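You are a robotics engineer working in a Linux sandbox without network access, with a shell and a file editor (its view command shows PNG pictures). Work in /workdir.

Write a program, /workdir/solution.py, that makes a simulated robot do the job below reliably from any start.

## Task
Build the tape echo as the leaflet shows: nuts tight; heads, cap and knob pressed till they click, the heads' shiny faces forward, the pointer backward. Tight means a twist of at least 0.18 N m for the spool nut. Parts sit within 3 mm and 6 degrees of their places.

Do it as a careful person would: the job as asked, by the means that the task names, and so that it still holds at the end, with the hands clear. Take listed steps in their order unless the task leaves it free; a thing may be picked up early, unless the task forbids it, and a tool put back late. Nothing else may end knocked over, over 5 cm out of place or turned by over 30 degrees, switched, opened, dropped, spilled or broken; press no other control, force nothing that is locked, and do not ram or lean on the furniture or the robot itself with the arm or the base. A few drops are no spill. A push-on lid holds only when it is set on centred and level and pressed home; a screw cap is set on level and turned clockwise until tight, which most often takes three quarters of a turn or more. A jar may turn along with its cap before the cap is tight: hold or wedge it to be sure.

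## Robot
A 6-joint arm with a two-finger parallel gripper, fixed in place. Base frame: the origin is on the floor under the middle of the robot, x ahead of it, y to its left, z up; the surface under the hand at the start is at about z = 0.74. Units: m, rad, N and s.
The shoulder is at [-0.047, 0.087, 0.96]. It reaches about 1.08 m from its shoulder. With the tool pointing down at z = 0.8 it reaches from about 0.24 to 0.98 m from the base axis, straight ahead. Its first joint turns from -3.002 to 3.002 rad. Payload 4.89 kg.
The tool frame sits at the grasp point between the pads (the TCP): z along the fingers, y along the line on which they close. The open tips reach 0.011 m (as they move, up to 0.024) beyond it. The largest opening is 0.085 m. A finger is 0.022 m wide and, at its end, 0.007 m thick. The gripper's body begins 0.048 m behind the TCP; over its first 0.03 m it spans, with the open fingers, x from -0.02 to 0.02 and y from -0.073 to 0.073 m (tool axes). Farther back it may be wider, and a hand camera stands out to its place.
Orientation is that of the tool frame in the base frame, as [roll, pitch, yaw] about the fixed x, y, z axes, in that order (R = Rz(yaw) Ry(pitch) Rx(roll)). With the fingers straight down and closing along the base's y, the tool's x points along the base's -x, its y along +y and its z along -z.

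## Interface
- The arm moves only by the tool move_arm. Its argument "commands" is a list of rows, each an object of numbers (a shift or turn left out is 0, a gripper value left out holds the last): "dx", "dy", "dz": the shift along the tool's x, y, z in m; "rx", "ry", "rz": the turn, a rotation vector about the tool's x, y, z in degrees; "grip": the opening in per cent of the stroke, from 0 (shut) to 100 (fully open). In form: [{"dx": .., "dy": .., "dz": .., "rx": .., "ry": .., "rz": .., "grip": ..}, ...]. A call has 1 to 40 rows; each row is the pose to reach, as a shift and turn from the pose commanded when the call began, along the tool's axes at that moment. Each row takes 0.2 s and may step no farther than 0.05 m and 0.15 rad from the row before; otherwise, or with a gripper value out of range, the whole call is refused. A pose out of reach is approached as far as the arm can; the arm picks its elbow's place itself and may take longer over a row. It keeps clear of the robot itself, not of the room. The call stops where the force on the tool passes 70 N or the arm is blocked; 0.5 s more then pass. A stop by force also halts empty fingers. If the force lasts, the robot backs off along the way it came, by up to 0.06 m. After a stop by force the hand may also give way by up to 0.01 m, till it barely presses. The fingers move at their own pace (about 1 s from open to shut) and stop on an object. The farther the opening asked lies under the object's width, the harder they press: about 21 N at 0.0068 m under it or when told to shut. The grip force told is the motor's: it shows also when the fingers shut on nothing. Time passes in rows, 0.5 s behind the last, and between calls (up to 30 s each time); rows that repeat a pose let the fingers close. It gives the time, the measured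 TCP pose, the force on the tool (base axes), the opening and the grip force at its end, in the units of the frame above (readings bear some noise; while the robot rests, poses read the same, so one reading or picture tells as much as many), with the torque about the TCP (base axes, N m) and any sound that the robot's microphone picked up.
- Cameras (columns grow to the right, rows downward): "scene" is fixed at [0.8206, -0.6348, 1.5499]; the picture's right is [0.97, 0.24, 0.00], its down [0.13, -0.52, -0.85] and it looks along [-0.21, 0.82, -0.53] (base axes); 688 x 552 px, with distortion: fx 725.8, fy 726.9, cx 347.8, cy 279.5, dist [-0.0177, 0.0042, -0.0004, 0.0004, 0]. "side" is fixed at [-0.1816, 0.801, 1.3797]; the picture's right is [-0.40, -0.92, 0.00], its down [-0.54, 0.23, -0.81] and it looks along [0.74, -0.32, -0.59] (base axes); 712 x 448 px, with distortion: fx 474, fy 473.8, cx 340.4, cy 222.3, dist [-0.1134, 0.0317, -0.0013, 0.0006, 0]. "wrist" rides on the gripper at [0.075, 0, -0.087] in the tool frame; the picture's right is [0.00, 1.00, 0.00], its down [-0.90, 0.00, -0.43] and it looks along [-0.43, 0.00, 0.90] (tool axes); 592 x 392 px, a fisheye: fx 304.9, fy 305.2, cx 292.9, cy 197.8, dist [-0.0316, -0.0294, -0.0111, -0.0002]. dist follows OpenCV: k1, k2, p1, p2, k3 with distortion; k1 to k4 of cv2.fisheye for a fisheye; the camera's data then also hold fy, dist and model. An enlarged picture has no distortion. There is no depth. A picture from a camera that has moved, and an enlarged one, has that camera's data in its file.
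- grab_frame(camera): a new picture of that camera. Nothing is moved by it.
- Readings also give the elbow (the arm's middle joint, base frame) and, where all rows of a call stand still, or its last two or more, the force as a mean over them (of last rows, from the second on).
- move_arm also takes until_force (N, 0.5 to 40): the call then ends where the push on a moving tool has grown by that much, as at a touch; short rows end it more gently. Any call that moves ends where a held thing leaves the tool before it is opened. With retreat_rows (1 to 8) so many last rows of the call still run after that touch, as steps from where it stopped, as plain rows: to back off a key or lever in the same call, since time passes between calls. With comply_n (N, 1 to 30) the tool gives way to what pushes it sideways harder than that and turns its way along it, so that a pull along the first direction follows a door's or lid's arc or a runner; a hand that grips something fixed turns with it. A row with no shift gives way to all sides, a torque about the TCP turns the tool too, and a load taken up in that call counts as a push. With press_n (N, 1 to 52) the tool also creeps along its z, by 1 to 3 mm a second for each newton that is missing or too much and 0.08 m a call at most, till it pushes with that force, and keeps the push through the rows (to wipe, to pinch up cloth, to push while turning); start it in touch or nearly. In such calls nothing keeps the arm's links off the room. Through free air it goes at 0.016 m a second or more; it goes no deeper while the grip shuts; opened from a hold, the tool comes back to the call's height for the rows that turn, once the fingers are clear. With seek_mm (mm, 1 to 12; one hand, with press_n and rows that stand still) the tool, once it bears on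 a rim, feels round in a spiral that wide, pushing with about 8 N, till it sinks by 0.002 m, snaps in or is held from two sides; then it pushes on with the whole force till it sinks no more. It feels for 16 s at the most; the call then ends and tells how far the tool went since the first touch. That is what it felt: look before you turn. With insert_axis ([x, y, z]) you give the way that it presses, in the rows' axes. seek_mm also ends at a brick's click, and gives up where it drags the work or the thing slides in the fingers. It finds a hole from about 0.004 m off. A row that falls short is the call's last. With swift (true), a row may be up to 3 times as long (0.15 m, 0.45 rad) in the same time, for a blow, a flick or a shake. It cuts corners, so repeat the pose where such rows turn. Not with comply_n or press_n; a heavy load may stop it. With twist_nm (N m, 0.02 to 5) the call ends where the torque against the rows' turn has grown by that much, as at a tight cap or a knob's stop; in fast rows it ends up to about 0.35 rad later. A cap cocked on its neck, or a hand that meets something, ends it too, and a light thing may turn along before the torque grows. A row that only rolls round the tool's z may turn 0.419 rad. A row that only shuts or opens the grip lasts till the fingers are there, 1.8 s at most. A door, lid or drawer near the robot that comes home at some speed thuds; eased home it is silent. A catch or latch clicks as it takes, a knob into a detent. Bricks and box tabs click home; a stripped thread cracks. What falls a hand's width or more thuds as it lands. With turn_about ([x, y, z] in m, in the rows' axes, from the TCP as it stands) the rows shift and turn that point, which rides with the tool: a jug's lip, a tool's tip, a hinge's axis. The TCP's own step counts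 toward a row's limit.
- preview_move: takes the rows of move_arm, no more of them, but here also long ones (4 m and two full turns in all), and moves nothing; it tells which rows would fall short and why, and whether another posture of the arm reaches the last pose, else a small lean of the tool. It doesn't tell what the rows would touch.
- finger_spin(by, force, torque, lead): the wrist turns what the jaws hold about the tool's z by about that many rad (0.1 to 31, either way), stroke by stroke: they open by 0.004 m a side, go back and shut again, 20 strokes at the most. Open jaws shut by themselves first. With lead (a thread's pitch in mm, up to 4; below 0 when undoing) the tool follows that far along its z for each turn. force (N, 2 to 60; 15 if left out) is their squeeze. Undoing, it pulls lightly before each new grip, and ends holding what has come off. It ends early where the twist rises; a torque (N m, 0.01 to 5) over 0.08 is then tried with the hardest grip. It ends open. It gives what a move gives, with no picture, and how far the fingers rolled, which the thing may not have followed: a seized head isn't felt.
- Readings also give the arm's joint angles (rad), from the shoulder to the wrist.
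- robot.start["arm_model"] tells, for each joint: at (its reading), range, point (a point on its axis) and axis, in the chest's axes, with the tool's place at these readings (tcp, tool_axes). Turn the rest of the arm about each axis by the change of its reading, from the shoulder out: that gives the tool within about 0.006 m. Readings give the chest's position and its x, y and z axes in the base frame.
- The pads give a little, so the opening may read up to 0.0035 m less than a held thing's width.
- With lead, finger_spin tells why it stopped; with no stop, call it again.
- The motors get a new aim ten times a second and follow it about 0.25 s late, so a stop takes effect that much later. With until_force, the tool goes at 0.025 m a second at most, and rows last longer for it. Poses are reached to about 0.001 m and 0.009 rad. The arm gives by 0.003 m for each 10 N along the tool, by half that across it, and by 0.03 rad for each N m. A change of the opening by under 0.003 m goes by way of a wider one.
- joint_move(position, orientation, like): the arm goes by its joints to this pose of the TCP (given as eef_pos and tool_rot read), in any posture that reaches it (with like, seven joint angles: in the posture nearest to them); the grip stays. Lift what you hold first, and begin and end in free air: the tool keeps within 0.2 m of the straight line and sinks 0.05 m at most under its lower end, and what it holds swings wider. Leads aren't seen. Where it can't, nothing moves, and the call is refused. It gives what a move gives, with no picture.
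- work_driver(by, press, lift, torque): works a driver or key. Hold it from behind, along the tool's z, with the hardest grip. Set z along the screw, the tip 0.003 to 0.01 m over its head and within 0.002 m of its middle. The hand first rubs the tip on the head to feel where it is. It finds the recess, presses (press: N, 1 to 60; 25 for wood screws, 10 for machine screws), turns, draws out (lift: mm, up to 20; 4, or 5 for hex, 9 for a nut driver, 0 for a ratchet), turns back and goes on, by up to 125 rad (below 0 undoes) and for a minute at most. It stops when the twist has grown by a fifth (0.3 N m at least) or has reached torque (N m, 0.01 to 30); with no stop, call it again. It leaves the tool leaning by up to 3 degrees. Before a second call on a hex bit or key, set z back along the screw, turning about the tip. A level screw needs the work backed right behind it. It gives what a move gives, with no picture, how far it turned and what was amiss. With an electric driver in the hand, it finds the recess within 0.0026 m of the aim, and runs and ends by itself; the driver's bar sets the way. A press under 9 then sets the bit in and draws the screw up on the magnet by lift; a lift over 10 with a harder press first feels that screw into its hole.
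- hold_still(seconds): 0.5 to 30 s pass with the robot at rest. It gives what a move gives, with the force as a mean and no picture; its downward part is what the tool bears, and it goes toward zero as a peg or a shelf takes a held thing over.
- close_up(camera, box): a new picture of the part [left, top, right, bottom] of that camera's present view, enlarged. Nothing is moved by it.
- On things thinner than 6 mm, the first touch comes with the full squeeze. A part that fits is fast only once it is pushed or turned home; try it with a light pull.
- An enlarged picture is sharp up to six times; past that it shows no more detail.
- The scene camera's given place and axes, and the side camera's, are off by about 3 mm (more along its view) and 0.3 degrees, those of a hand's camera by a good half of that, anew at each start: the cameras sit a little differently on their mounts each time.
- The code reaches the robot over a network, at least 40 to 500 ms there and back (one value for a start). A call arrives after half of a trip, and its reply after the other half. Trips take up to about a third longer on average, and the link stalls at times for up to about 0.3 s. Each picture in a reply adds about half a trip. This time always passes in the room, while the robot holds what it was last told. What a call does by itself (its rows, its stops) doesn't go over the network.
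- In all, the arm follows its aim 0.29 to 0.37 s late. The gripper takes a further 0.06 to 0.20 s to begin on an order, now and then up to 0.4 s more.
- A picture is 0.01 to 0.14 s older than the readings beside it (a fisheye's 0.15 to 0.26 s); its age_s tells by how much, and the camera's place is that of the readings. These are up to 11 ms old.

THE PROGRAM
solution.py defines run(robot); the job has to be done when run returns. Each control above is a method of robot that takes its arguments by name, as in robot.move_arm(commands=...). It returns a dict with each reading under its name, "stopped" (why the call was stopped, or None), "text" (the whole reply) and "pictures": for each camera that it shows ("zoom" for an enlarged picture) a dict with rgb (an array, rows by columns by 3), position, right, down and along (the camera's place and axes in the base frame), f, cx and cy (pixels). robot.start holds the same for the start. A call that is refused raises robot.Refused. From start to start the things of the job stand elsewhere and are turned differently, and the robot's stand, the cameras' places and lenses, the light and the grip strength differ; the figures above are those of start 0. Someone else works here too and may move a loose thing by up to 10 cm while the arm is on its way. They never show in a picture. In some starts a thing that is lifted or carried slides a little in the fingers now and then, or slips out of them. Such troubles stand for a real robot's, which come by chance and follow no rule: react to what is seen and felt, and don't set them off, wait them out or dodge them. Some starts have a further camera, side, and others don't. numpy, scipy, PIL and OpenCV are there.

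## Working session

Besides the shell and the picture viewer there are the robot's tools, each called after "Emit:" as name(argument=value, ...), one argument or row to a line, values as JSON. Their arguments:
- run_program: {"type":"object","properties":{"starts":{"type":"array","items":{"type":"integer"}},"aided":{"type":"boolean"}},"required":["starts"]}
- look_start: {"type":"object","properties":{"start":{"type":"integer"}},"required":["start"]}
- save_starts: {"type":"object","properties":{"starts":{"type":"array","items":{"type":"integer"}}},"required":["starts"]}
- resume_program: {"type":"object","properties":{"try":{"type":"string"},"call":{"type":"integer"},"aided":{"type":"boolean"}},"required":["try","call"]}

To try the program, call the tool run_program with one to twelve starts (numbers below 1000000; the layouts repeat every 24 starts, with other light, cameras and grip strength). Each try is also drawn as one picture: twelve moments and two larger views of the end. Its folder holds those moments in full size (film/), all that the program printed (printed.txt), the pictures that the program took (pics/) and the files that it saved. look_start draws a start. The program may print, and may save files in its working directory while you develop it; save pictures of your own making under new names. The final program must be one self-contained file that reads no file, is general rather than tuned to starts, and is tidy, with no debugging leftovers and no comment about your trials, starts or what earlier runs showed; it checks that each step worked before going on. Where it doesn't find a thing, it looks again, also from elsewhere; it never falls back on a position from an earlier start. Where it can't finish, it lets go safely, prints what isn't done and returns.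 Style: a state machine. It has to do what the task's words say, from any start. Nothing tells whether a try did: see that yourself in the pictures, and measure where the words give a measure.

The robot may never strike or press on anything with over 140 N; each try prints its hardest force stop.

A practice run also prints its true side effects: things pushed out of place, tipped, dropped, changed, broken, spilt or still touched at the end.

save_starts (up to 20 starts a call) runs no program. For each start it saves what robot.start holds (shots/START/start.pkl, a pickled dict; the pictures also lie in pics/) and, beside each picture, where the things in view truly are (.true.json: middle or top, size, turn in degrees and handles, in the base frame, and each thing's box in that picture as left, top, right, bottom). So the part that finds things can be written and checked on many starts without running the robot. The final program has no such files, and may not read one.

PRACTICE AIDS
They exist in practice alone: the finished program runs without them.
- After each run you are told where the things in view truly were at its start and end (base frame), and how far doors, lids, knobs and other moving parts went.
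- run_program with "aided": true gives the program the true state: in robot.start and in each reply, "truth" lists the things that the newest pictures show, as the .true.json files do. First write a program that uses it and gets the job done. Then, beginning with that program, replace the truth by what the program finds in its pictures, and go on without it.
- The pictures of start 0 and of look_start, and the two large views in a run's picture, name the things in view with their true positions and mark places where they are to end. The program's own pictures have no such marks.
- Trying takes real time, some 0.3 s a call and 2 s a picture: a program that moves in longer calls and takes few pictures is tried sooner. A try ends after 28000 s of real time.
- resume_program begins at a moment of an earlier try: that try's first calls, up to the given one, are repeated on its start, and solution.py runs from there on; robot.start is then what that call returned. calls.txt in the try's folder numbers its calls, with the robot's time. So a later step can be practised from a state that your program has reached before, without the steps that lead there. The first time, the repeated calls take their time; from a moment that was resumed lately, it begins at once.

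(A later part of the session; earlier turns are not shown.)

View /tmp/p1.png

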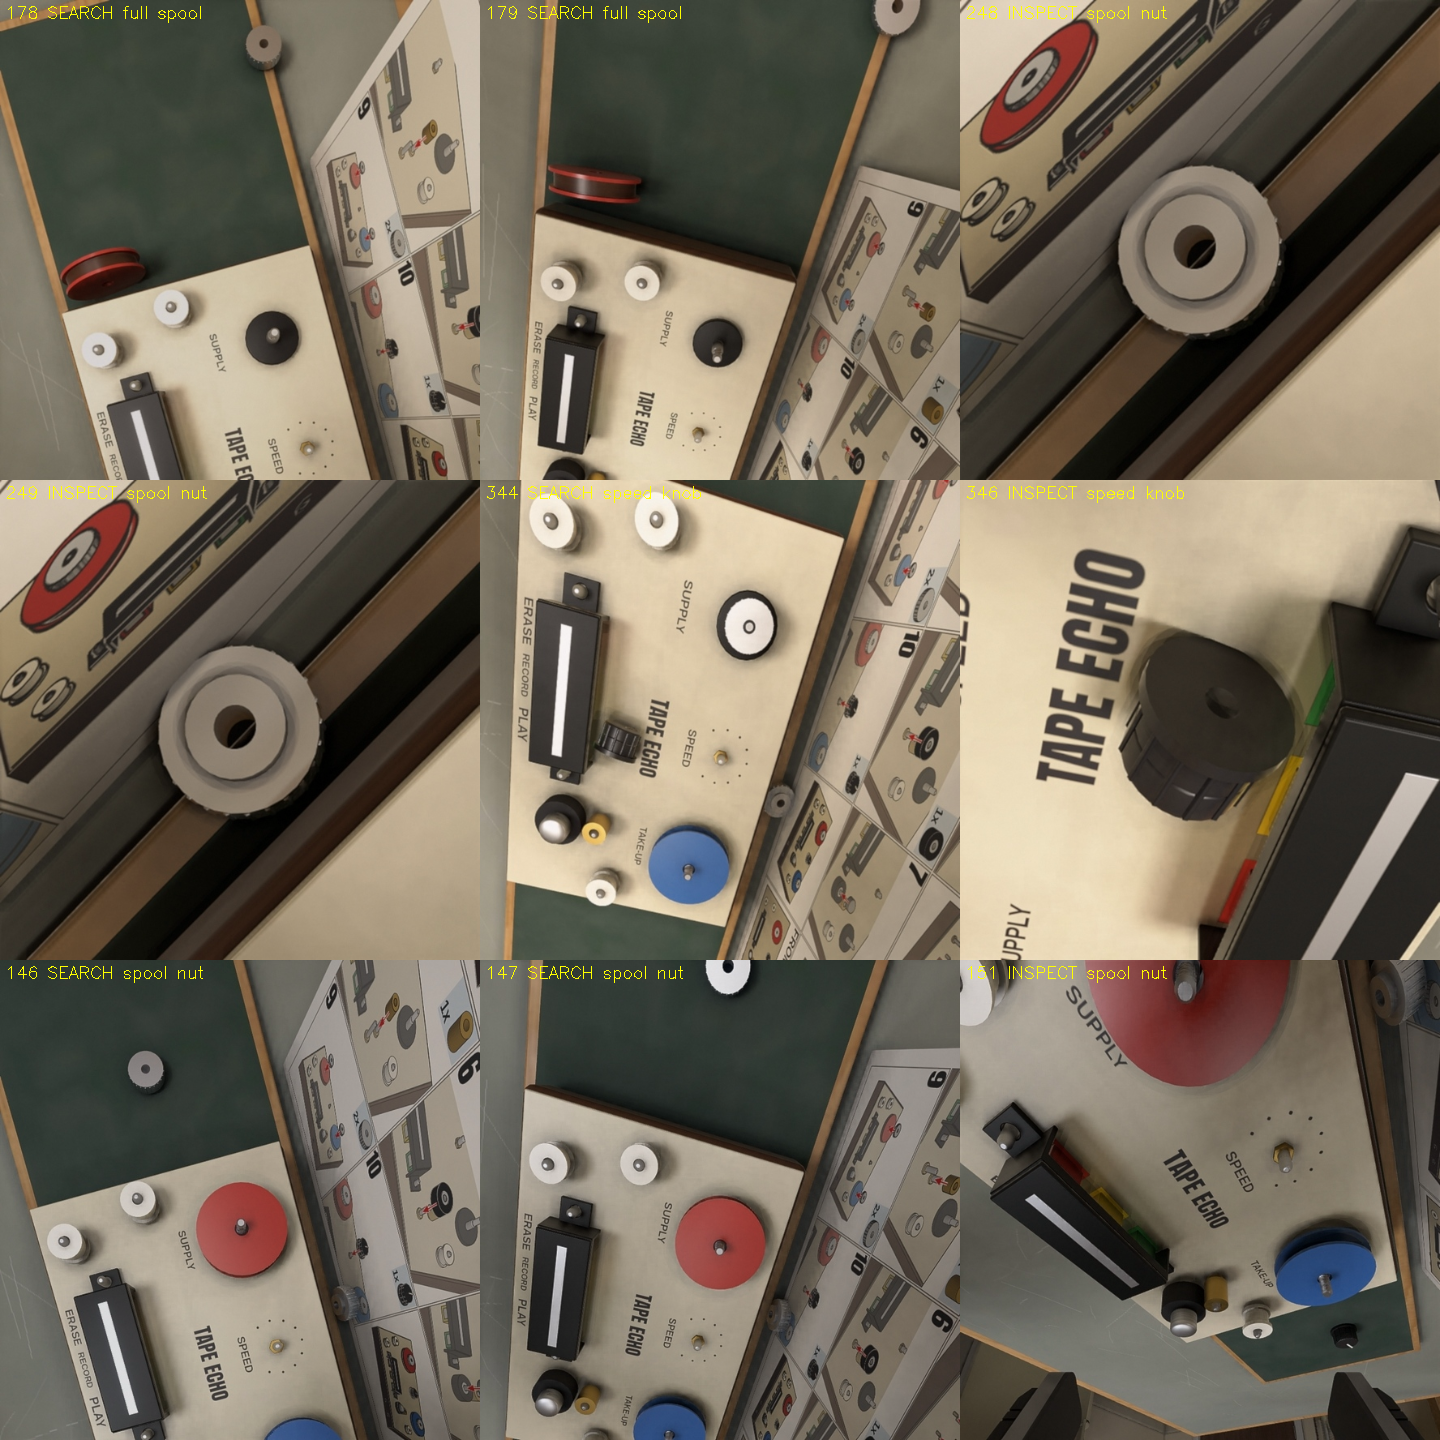

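```bash
cd /workdir; grep -n "^RECOVER" -B1 runs/021_start19/log.txt | grep -v "^--" | cut -c1-250 | sed -n 9,20p; echo; awk 'NR>=715 && NR<=793' runs/021_start19/log.txt | cut -c1-210 | grep -v picture | head -60
```

```text
756-SET_DOWN spool nut [real 1977 s, robot 1106 s]
757:RECOVER spool nut [real 1980 s, robot 1106 s]
760-SET_DOWN spool nut [real 1985 s, robot 1111 s]
761:RECOVER spool nut [real 1988 s, robot 1111 s]
764-SET_DOWN spool nut [real 1995 s, robot 1116 s]
765:RECOVER spool nut [real 1997 s, robot 1116 s]
768-SET_DOWN spool nut [real 2003 s, robot 1121 s]
769:RECOVER spool nut [real 2005 s, robot 1121 s]
797-    1168.2 move_ comma=1 -> [-64.1, 56.5, 83.1] F [0.01, 0.16, 0.0] Tz 0.0 gap 0.0 g 31.9 q6 0.99 
798:RECOVER spool nut [real 2074 s, robot 1168 s]
1126-    1832.5 move_ comma=1 -> [117.3, 45.9, 76.8] F [-0.02, -0.07, -0.08] Tz 0.02 gap 0.1 g 26.4 q6 2.67 
1127:RECOVER speed knob [real 3276 s, robot 1832 s]

   recognise empty spool sc 0.90 w 0.746 at [217.8, -46.4, -43.5] tilt 0.0 yaw 44.8 | err [0.7, 1.2, 0.1] true tilt 0 yaw 32
PICK empty spool [real 1903 s, robot 1049 s]
   grasp direct True tool tilt 0 tip [-0.0, 0.0, 5.3] width 58.0 open 70.0 goal [217.8, -46.4, -25.8]
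    1057.4 move_ comma=7 -> [217.9, -47.4, 25.9] F [-0.25, 0.0, -0.07] Tz 0.01 gap 70.1 g 0.1 q6 -0.16 
   fresh empty spool sc 0.90 w 0.737 at [217.7, -46.4, -43.5] tilt 0.0 yaw 45.0 | err [0.6, 1.2, 0.1] true tilt 0 yaw 32
    1058.7 move_ comma=1 -> [217.4, -46.4, 24.9] F [-0.7, -0.1, 0.9] Tz 0.04 gap 70.1 g 0.0 q6 -0.16 
    1062.1 move_ comma=13 until=7 -> [218.0, -46.1, -25.2] F [-0.1, -1.1, 0.3] Tz 0.01 gap 70.1 g 0.0 q6 -0.16 
    1064.3 move_ comma=1 -> [218.0, -46.1, -25.1] F [0.2, -0.05, 0.1] Tz 0.03 gap 56.8 g 39.5 q6 -0.16 
    1066.3 move_ comma=6 -> [218.0, -46.3, 24.5] F [-0.8, -0.1, 0.2] Tz 0.03 gap 56.8 g 39.3 q6 -0.16 
CARRY empty spool [real 1921 s, robot 1066 s]
    1069.2 move_ comma=10 -> [77.0, 47.9, 70.1] F [-0.17, 0.38, 0.12] Tz -0.03 gap 56.8 g 39.9 q6 0.13 
   in_hand empty spool sc 0.85 w 0.688 at [76.9, 47.2, 52.3] tilt 0.3 yaw 39.9 | err [0.5, 0.1, -0.1] true tilt 0 yaw 27
     change [0.3, 0.0, -0.5] [0.0, -0.2, 0.0]
INSERT empty spool [real 1930 s, robot 1069 s]
    1073.5 move_ comma=2 until=7 -> [77.9, 48.1, 59.9] F [-0.5, -0.4, 0.3] Tz 0.02 gap 56.8 g 38.9 q6 0.13 
    1074.5 move_ comma=1 -> [78.9, 46.7, 60.8] F [0.2, -0.5, -0.1] Tz 0.01 gap 56.8 g 39.8 q6 0.13 
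    1079.3 move_ comma=18 until=8 -> [78.7, 46.6, 30.7] F [-0.3, 0.9, 0.8] Tz 0.02 gap 56.8 g 39.0 q6 0.13 stopped in row 18: the force on the tool changed by as much as was asked; the commanded pose now lies o
    1080.5 move_ comma=1 -> [78.7, 46.7, 30.6] F [-0.01, -0.27, 0.25] Tz 0.0 gap 66.7 g 0.0 q6 0.13 
    1083.5 move_ comma=9 -> [77.9, 46.4, 80.2] F [0.14, -0.25, -0.07] Tz -0.03 gap 85.2 g 0.1 q6 0.13 
CHECK empty spool [real 1948 s, robot 1084 s]
   on_post empty spool sc 0.73 w 0.592 at [78.0, 46.0, 13.3] tilt 0.0 yaw -0.0 | err [-0.5, 0.4, 0.9] true tilt 0 yaw 27
CHOOSE empty spool [real 1950 s, robot 1084 s]
INSPECT spool nut [real 1950 s, robot 1084 s]
    1090.4 move_ comma=27 -> [252.7, 83.3, 20.1] F [0.18, 0.04, -0.42] Tz 0.01 gap 85.2 g 0.0 q6 2.72 
   recognise spool nut sc 0.89 w 0.549 at [252.2, 164.6, -56.0] tilt 0.0 yaw 45.1 | err [0.4, 0.6, -0.4] true tilt 0 yaw -157
PICK spool nut [real 1960 s, robot 1090 s]
   grasp direct False tool tilt 30 tip [0.2, 1.3, 9.7] width 26.0 open 38.0 goal [258.2, 156.0, -32.0]
    1097.9 move_ comma=9 -> [272.9, 135.2, 12.3] F [0.12, 0.25, -0.01] Tz 0.03 gap 38.4 g 0.1 q6 2.08 
   fresh spool nut sc 0.93 w 0.553 at [252.2, 164.7, -56.0] tilt 0.0 yaw 45.1 | err [0.5, 0.8, -0.4] true tilt 0 yaw -157
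    1099.2 move_ comma=1 -> [272.3, 136.2, 11.3] F [0.2, 0.0, -0.3] Tz 0.02 gap 38.4 g 0.1 q6 2.08 
    1102.6 move_ comma=13 until=7 -> [258.3, 156.2, -31.7] F [-0.4, 0.3, 0.1] Tz 0.02 gap 38.4 g 0.1 q6 2.10 
    1104.2 move_ comma=1 -> [258.5, 156.3, -31.4] F [0.08, 0.04, 0.37] Tz 0.01 gap 25.1 g 40.0 q6 2.09 
    1106.2 move_ comma=6 -> [257.8, 156.7, 18.1] F [0.4, 0.8, -0.3] Tz -0.03 gap 25.1 g 39.6 q6 2.09 
SET_DOWN spool nut [real 1977 s, robot 1106 s]
RECOVER spool nut [real 1980 s, robot 1106 s]
    1109.1 move_ comma=2 -> [257.9, 156.8, 17.9] F [-0.06, 0.16, -0.31] Tz -0.01 gap 25.1 g 40.0 q6 2.09 
    1111.1 move_ comma=4 until=15 -> [258.1, 156.5, 47.8] F [0.6, -0.2, 0.8] Tz 0.01 gap 25.1 g 39.4 q6 2.10 
SET_DOWN spool nut [real 1985 s, robot 1111 s]
RECOVER spool nut [real 1988 s, robot 1111 s]
    1114.2 move_ comma=2 -> [258.1, 156.5, 47.8] F [0.16, -0.16, -0.09] Tz -0.02 gap 25.1 g 40.2 q6 2.10 
    1116.2 move_ comma=4 until=15 -> [257.8, 155.8, 77.2] F [-0.1, 0.4, 0.2] Tz 0.01 gap 25.1 g 39.5 q6 2.09 
SET_DOWN spool nut [real 1995 s, robot 1116 s]
RECOVER spool nut [real 1997 s, robot 1116 s]
    1119.0 move_ comma=2 -> [257.9, 155.8, 77.2] F [0.06, -0.19, 0.13] Tz 0.0 gap 25.1 g 40.2 q6 2.09 
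    1121.0 move_ comma=4 until=15 -> [257.4, 155.9, 107.8] F [-0.3, -0.2, 0.0] Tz 0.0 gap 25.1 g 39.7 q6 2.10 
SET_DOWN spool nut [real 2003 s, robot 1121 s]
RECOVER spool nut [real 2005 s, robot 1121 s]
    1123.6 move_ comma=2 -> [257.5, 155.9, 107.8] F [0.23, -0.11, -0.1] Tz 0.02 gap 25.1 g 39.5 q6 2.10 
    1125.6 move_ comma=4 until=15 -> [257.7, 156.3, 138.0] F [0.0, -0.5, -0.4] Tz 0.03 gap 25.1 g 40.0 q6 2.10 
SET_DOWN spool nut [real 2011 s, robot 1126 s]
    1129.6 move_ comma=15 -> [190.3, 37.3, 5.2] F [0.18, -0.05, -0.4] Tz 0.02 gap 25.1 g 39.6 q6 1.30 
   in_hand spool nut sc 0.85 w 0.465 at [180.4, 40.0, -18.6] tilt 0.4 yaw 85.3 | err [-0.6, 0.6, 0.0] true tilt 1 yaw -119
     change [0.2, -0.0, -0.5] [0.0, 0.0, 0.0]
    1136.1 move_ comma=15 until=5 -> [190.6, 37.5, -19.1] F [0.7, 0.9, 0.7] Tz -0.03 gap 25.1 g 39.8 q6 1.30 stopped in row 15: the force on the tool changed by as much as was asked; the commanded pose now lies
    1137.5 move_ comma=1 -> [190.5, 37.6, -19.0] F [0.16, 0.0, -0.04] Tz 0.01 gap 38.1 g 0.1 q6 1.30 
    1139.3 move_ comma=5 -> [214.2, 30.1, 23.8] F [0.8, 0.8, 0.5] Tz 0.01 gap 38.1 g 0.2 q6 1.26 
INSPECT spool nut [real 2035 s, robot 1139 s]
    1144.3 move_ comma=16 -> [182.6, 51.7, 66.2] F [0.25, 0.18, 0.1] Tz -0.03 gap 85.1 g 0.0 q6 -0.09 
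   recognise spool nut sc 0.77 w 0.493 at [180.9, 40.8, -44.0] tilt 0.0 yaw 45.2 | err [0.4, 0.9, -0.4] true tilt 0 yaw -119
PICK spool nut [real 2045 s, robot 1144 s]
```

```bash
cd /workdir; awk 'NR>=741 && NR<=850' runs/021_start15/log.txt | cut -c1-200 | grep -v "picture\|found [^s]" | grep -v "comma=.* F \[-\?0\.[0-9]*, -\?0\.[0-9]*, -\?0\.[0-9]*\].* g 0\.[01]" | head -60; sed -n 1760,1795p runs/021_start21/log.txt | grep -v "picture\|found [^s]" | cut -c1-200
```

```text
   LETTING FALL spool nut [-169.5, 90.5, 78.1]
    1081.1 move_ comma=1 -> [-169.5, 90.5, 78.1] F [0.26, -0.07, -0.13] Tz -0.03 gap 0.0 g 14.4 q6 -1.72 
RECOVER spool nut [real 1850 s, robot 1081 s]
    1082.3 move_ comma=2 -> [-169.5, 90.5, 78.2] F [0.05, 0.09, 0.03] Tz 0.0 gap 0.0 g 14.8 q6 -1.72 
CHOOSE spool nut [real 1854 s, robot 1086 s]
SEARCH spool nut [real 1854 s, robot 1086 s]
   found spool nut sc 0.57 w 0.355 at [-180.6, 88.6, -44.0] tilt 0.0 yaw 44.8 | err [-1.1, 0.7, 0.1] true tilt 180 yaw 177
   found spool nut sc 0.36 w 0.197 at [-58.9, 20.6, 13.0] tilt 90.0 yaw -54.8 | err [37.0, -133.5, 57.1] true tilt 180 yaw 177
INSPECT spool nut [real 1871 s, robot 1095 s]
   recognise spool nut sc 0.68 w 0.448 at [-180.3, 89.1, -44.0] tilt 180.0 yaw 45.0 | err [-0.6, 0.8, 0.1] true tilt 180 yaw 177
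   recognise spool nut sc 0.59 w 0.374 at [-180.3, 87.8, -44.0] tilt 0.0 yaw 45.4 | err [-1.5, -0.1, 0.1] true tilt 180 yaw 177
    1111.0 move_ comma=26 -> [-239.4, 73.2, 48.3] F [0.38, -0.08, -0.46] Tz 0.0 gap 85.0 g 0.2 q6 -1.75 
   recognise spool nut sc 0.69 w 0.415 at [-180.6, 88.7, -44.0] tilt 0.0 yaw 45.4 | err [-1.0, 0.7, 0.0] true tilt 180 yaw 177
PICK spool nut [real 1889 s, robot 1111 s]
   grasp direct True tool tilt 0 tip [-6.0, -0.0, 7.3] width 26.0 open 34.0 goal [-184.8, 84.4, -19.3]
   fresh spool nut sc 0.59 w 0.376 at [-181.3, 88.4, -44.0] tilt 0.0 yaw 45.0 | err [-1.7, 1.0, 0.0] true tilt 180 yaw 177
    1124.1 move_ comma=1 -> [-185.5, 85.1, 31.1] F [-1.0, -0.6, -0.6] Tz 0.02 gap 33.6 g 0.1 q6 0.74 
    1128.8 move_ comma=1 -> [-185.5, 83.9, -17.2] F [-0.58, -1.1, 2.54] Tz -0.02 gap 20.8 g 22.7 q6 0.74 
INSPECT spool nut [real 1910 s, robot 1133 s]
   recognise spool nut sc 0.69 w 0.453 at [-182.1, 90.5, -44.0] tilt 180.0 yaw 44.9 | err [-0.9, 0.1, 0.1] true tilt 180 yaw 179
   recognise spool nut sc 0.59 w 0.377 at [-182.1, 89.1, -44.0] tilt 0.0 yaw 45.0 | err [-1.9, -0.9, 0.1] true tilt 180 yaw 179
   recognise spool nut sc 0.75 w 0.484 at [-182.0, 90.4, -43.9] tilt 180.0 yaw 43.5 | err [-0.9, -0.1, 0.1] true tilt 180 yaw 179
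   recognise spool nut sc 0.61 w 0.384 at [-181.9, 90.2, -44.0] tilt 0.0 yaw 45.1 | err [-0.9, -0.3, 0.1] true tilt 180 yaw 179
PICK spool nut [real 1926 s, robot 1144 s]
   grasp direct False tool tilt 45 tip [7.1, -0.0, -1.1] width 26.0 open 38.0 goal [-189.0, 83.8, -20.2]
   fresh spool nut sc 0.86 w 0.543 at [-181.9, 89.8, -43.9] tilt 180.0 yaw 43.7 | err [-1.2, -0.5, 0.1] true tilt 180 yaw 179
    1154.4 move_ comma=1 -> [-215.2, 59.9, 15.1] F [0.0, 0.7, 0.4] Tz 0.0 gap 37.8 g 0.2 q6 -2.31 
    1161.3 move_ comma=1 -> [-188.0, 82.9, -19.2] F [0.28, 0.65, 0.74] Tz 0.04 gap 25.2 g 22.8 q6 -2.36 
    1163.4 move_ comma=6 -> [-187.8, 81.4, 30.5] F [0.6, -0.1, 0.6] Tz 0.0 gap 25.2 g 22.4 q6 -2.36 
SET_DOWN spool nut [real 1946 s, robot 1163 s]
    1168.4 move_ comma=20 -> [-203.4, 39.5, 4.2] F [0.04, 0.07, 0.07] Tz -0.02 gap 25.2 g 22.7 q6 -0.28 
   in_hand spool nut sc 0.71 w 0.439 at [-208.9, 59.9, -12.4] tilt 105.4 yaw -74.7 | err [0.6, -0.7, -0.3] true tilt 105 yaw 30
     change [0.6, 0.0, 1.1] [-0.0, 0.1, -0.0]
    1174.7 move_ comma=14 until=5 -> [-203.2, 38.8, -19.6] F [-0.2, 0.5, 0.3] Tz 0.01 gap 25.2 g 22.4 q6 -0.28 stopped in row 14: the force on the tool changed by as much as was asked; the commanded p
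INSPECT spool nut [real 1968 s, robot 1178 s]
   recognise spool nut sc 0.34 w 0.205 at [-202.9, 43.5, -37.0] tilt 90.0 yaw 114.6 | err [0.2, 3.5, 7.1] true tilt 0 yaw -18
   recognise spool nut sc 0.15 w 0.089 at [-201.5, 49.6, -37.0] tilt 90.0 yaw -89.7 | err [5.5, 6.9, 7.1] true tilt 0 yaw -18
   recognise spool nut sc 0.13 w 0.078 at [-204.5, 44.3, -37.0] tilt 90.0 yaw -176.8 | err [-0.4, 5.2, 7.1] true tilt 0 yaw -18
   found spool nut sc 0.53 w 0.338 at [-201.7, 40.0, -44.0] tilt 0.0 yaw 43.6 | err [-1.4, 0.2, 0.1] true tilt 0 yaw -18
CHOOSE spool nut [real 1986 s, robot 1186 s]
INSPECT spool nut [real 1986 s, robot 1186 s]
   recognise spool nut sc 0.71 w 0.449 at [359.9, -43.3, -44.0] tilt 0.0 yaw 45.2 | err [-0.7, 0.6, 0.1] true tilt 0 yaw -74
PICK spool nut [real 2001 s, robot 1197 s]
   grasp direct True tool tilt 0 tip [0.0, 0.0, 3.5] width 26.0 open 38.0 goal [359.9, -43.3, -23.0]
   fresh spool nut sc 0.59 w 0.375 at [359.6, -43.1, -44.0] tilt 0.0 yaw 46.1 | err [-0.8, 0.9, 0.1] true tilt 0 yaw -74
    1211.2 move_ comma=1 -> [360.1, -43.4, -23.3] F [0.01, -0.09, 0.16] Tz -0.02 gap 25.0 g 22.6 q6 -0.47 
    1213.2 move_ comma=6 -> [360.2, -43.3, 26.4] F [0.4, -0.1, 0.2] Tz 0.02 gap 25.0 g 23.1 q6 -0.47 
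CARRY spool nut [real 2018 s, robot 1213 s]
    1218.2 move_ comma=20 -> [-77.3, 47.5, 71.8] F [-0.02, 0.02, -0.7] Tz 0.0 gap 25.0 g 23.3 q6 -0.87 
   in_hand spool nut sc 0.82 w 0.487 at [-77.4, 47.7, 52.5] tilt 0.3 yaw 99.9 | err [0.0, -0.3, 0.5] true tilt 1 yaw -19
     change [0.0, -0.0, -1.5] [0.0, 0.3, -0.0]
INSERT spool nut [real 2031 s, robot 1218 s]
    1222.5 move_ comma=3 until=7 -> [-77.6, 46.5, 61.3] F [-0.4, -0.1, -0.1] Tz 0.0 gap 25.0 g 22.9 q6 -0.87 
    1223.5 move_ comma=1 -> [-78.0, 45.7, 61.5] F [0.6, 0.1, -0.1] Tz 0.0 gap 25.0 g 22.6 q6 -0.87 
    1226.2 move_ comma=11 until=8 -> [-77.0, 46.1, 51.6] F [0.8, 0.5, -0.3] Tz -0.01 gap 25.0 g 22.6 q6 -0.87 stopped in row 10: the force on the tool changed by as much as was asked; the commanded po
SCREW spool nut [real 2047 s, robot 1228 s]
    1228.6 move_ comma=1 until=7 -> [-78.2, 44.9, 52.9] F [0.4, 0.4, 0.6] Tz -0.02 gap 33.8 g 0.2 q6 -0.87 
    1231.4 move_ comma=1 -> [-78.3, 45.8, 52.8] F [-0.4, 0.8, 0.0] Tz -0.01 gap 33.8 g 0.2 q6 -2.90 
    1232.8 move_ comma=1 -> [-77.8, 45.6, 53.0] F [0.64, -1.67, 0.24] Tz 0.04 gap 25.7 g 22.9 q6 -2.90 
    1236.7 move_ comma=15 twist=0.12 -> [-77.5, 45.5, 52.2] F [0.6, -0.4, 0.7] Tz 0.04 gap 25.7 g 22.6 q6 2.90 
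    2814.6 move_ comma=7 -> [242.6, -40.8, 29.6] F [-0.22, -0.05, -0.24] Tz -0.01 gap 39.7 g 0.0 q6 -0.10 
   fresh speed knob sc 0.78 w 0.565 at [239.7, -40.0, -41.0] tilt 0.0 yaw 95.0 | err [0.1, -0.2, -0.7] true tilt 0 yaw 95
    2816.2 move_ comma=1 -> [239.9, -39.7, 29.8] F [0.1, 0.1, -0.3] Tz 0.0 gap 39.7 g 0.0 q6 -0.09 
    2819.5 move_ comma=12 until=7 -> [237.4, -39.4, -20.2] F [-0.3, 0.3, -0.5] Tz -0.02 gap 39.7 g 0.0 q6 -0.09 
    2820.6 move_ comma=1 -> [239.8, -39.4, -21.3] F [-0.1, -0.1, 0.0] Tz 0.03 gap 39.7 g 0.0 q6 -0.09 
    2822.2 move_ comma=1 -> [239.9, -39.3, -21.4] F [0.13, -0.12, 0.06] Tz 0.02 gap 23.3 g 36.9 q6 -0.09 
    2824.3 move_ comma=6 -> [239.7, -38.7, 27.1] F [-0.2, -0.1, -0.2] Tz -0.04 gap 23.3 g 36.7 q6 -0.09 
    2826.6 move_ comma=18 -> [214.8, -30.1, 93.5] F [-0.4, -0.4, -0.9] Tz 0.02 gap 0.0 g 27.9 q6 0.05 stopped in row 7: the held thing left the tool; the commanded pose is now the measured one
RECOVER speed knob [real 4845 s, robot 2827 s]
    2827.8 move_ comma=2 -> [216.0, -31.0, 94.0] F [0.12, 0.21, -0.19] Tz 0.02 gap 0.0 g 28.4 q6 0.04 
    2829.5 move_ comma=1 -> [216.0, -31.0, 94.0] F [-0.06, -0.13, -0.03] Tz -0.01 gap 28.2 g 0.1 q6 0.04 
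CHOOSE speed knob [real 4848 s, robot 2830 s]
SEARCH speed knob [real 4848 s, robot 2830 s]
    2833.8 move_ comma=13 -> [316.7, -91.2, 170.5] F [-0.05, -0.08, -0.08] Tz 0.02 gap 84.8 g 0.1 q6 1.14 
    2836.9 move_ comma=10 -> [214.4, -33.7, 201.5] F [0.09, -0.3, 0.24] Tz -0.01 gap 84.8 g 0.0 q6 0.65 
   found speed knob sc 0.63 w 0.447 at [240.4, -40.5, -41.0] tilt 0.0 yaw 96.9 | err [0.3, 0.9, -0.7] true tilt 0 yaw 90
INSPECT speed knob [real 4857 s, robot 2837 s]
    2840.6 move_ comma=9 -> [246.7, -30.3, 68.1] F [-0.18, -0.08, 0.31] Tz 0.01 gap 84.8 g 0.1 q6 -0.18 
   recognise speed knob sc 0.80 w 0.580 at [240.8, -41.4, -41.0] tilt 0.0 yaw 89.6 | err [-0.1, 0.0, -0.7] true tilt 0 yaw 90
   recognise speed knob sc 0.43 w 0.265 at [239.9, -44.3, -41.0] tilt 180.0 yaw -61.3 | err [-2.8, -1.4, -0.7] true tilt 0 yaw 90
PICK speed knob [real 4865 s, robot 2841 s]
   grasp direct True tool tilt 0 tip [-0.0, -0.0, 5.3] width 23.6 open 40.0 goal [240.8, -41.4, -21.1]
    2848.2 move_ comma=8 -> [240.6, -40.0, 27.3] F [-0.14, -0.25, -0.21] Tz 0.02 gap 39.8 g 0.1 q6 -0.52 
   fresh speed knob sc 0.80 w 0.577 at [240.5, -41.3, -41.0] tilt 0.0 yaw 89.6 | err [-0.2, 0.3, -0.7] true tilt 0 yaw 90
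    2849.7 move_ comma=1 -> [241.1, -41.2, 28.3] F [0.1, -1.1, -0.3] Tz 0.0 gap 39.8 g 0.1 q6 -0.52 
    2853.1 move_ comma=13 until=7 -> [241.5, -40.6, -21.0] F [-0.2, -1.2, 0.1] Tz -0.02 gap 39.8 g 0.1 q6 -0.52 
    2854.2 move_ comma=1 -> [239.8, -41.4, -21.3] F [-0.8, -0.2, -0.6] Tz 0.03 gap 39.8 g 0.1 q6 -0.52 
    2855.9 move_ comma=1 -> [239.8, -41.4, -21.2] F [-0.19, 0.1, 0.07] Tz -0.03 gap 23.2 g 36.7 q6 -0.52 
    2857.9 move_ comma=6 -> [239.1, -43.3, 29.2] F [-0.2, 0.3, -1.7] Tz 0.03 gap 23.2 g 36.7 q6 -0.52 
    2864.1 move_ comma=25 -> [3.8, 40.3, 79.1] F [0.19, 0.02, -0.15] Tz -0.02 gap 23.2 g 36.8 q6 1.83 
```

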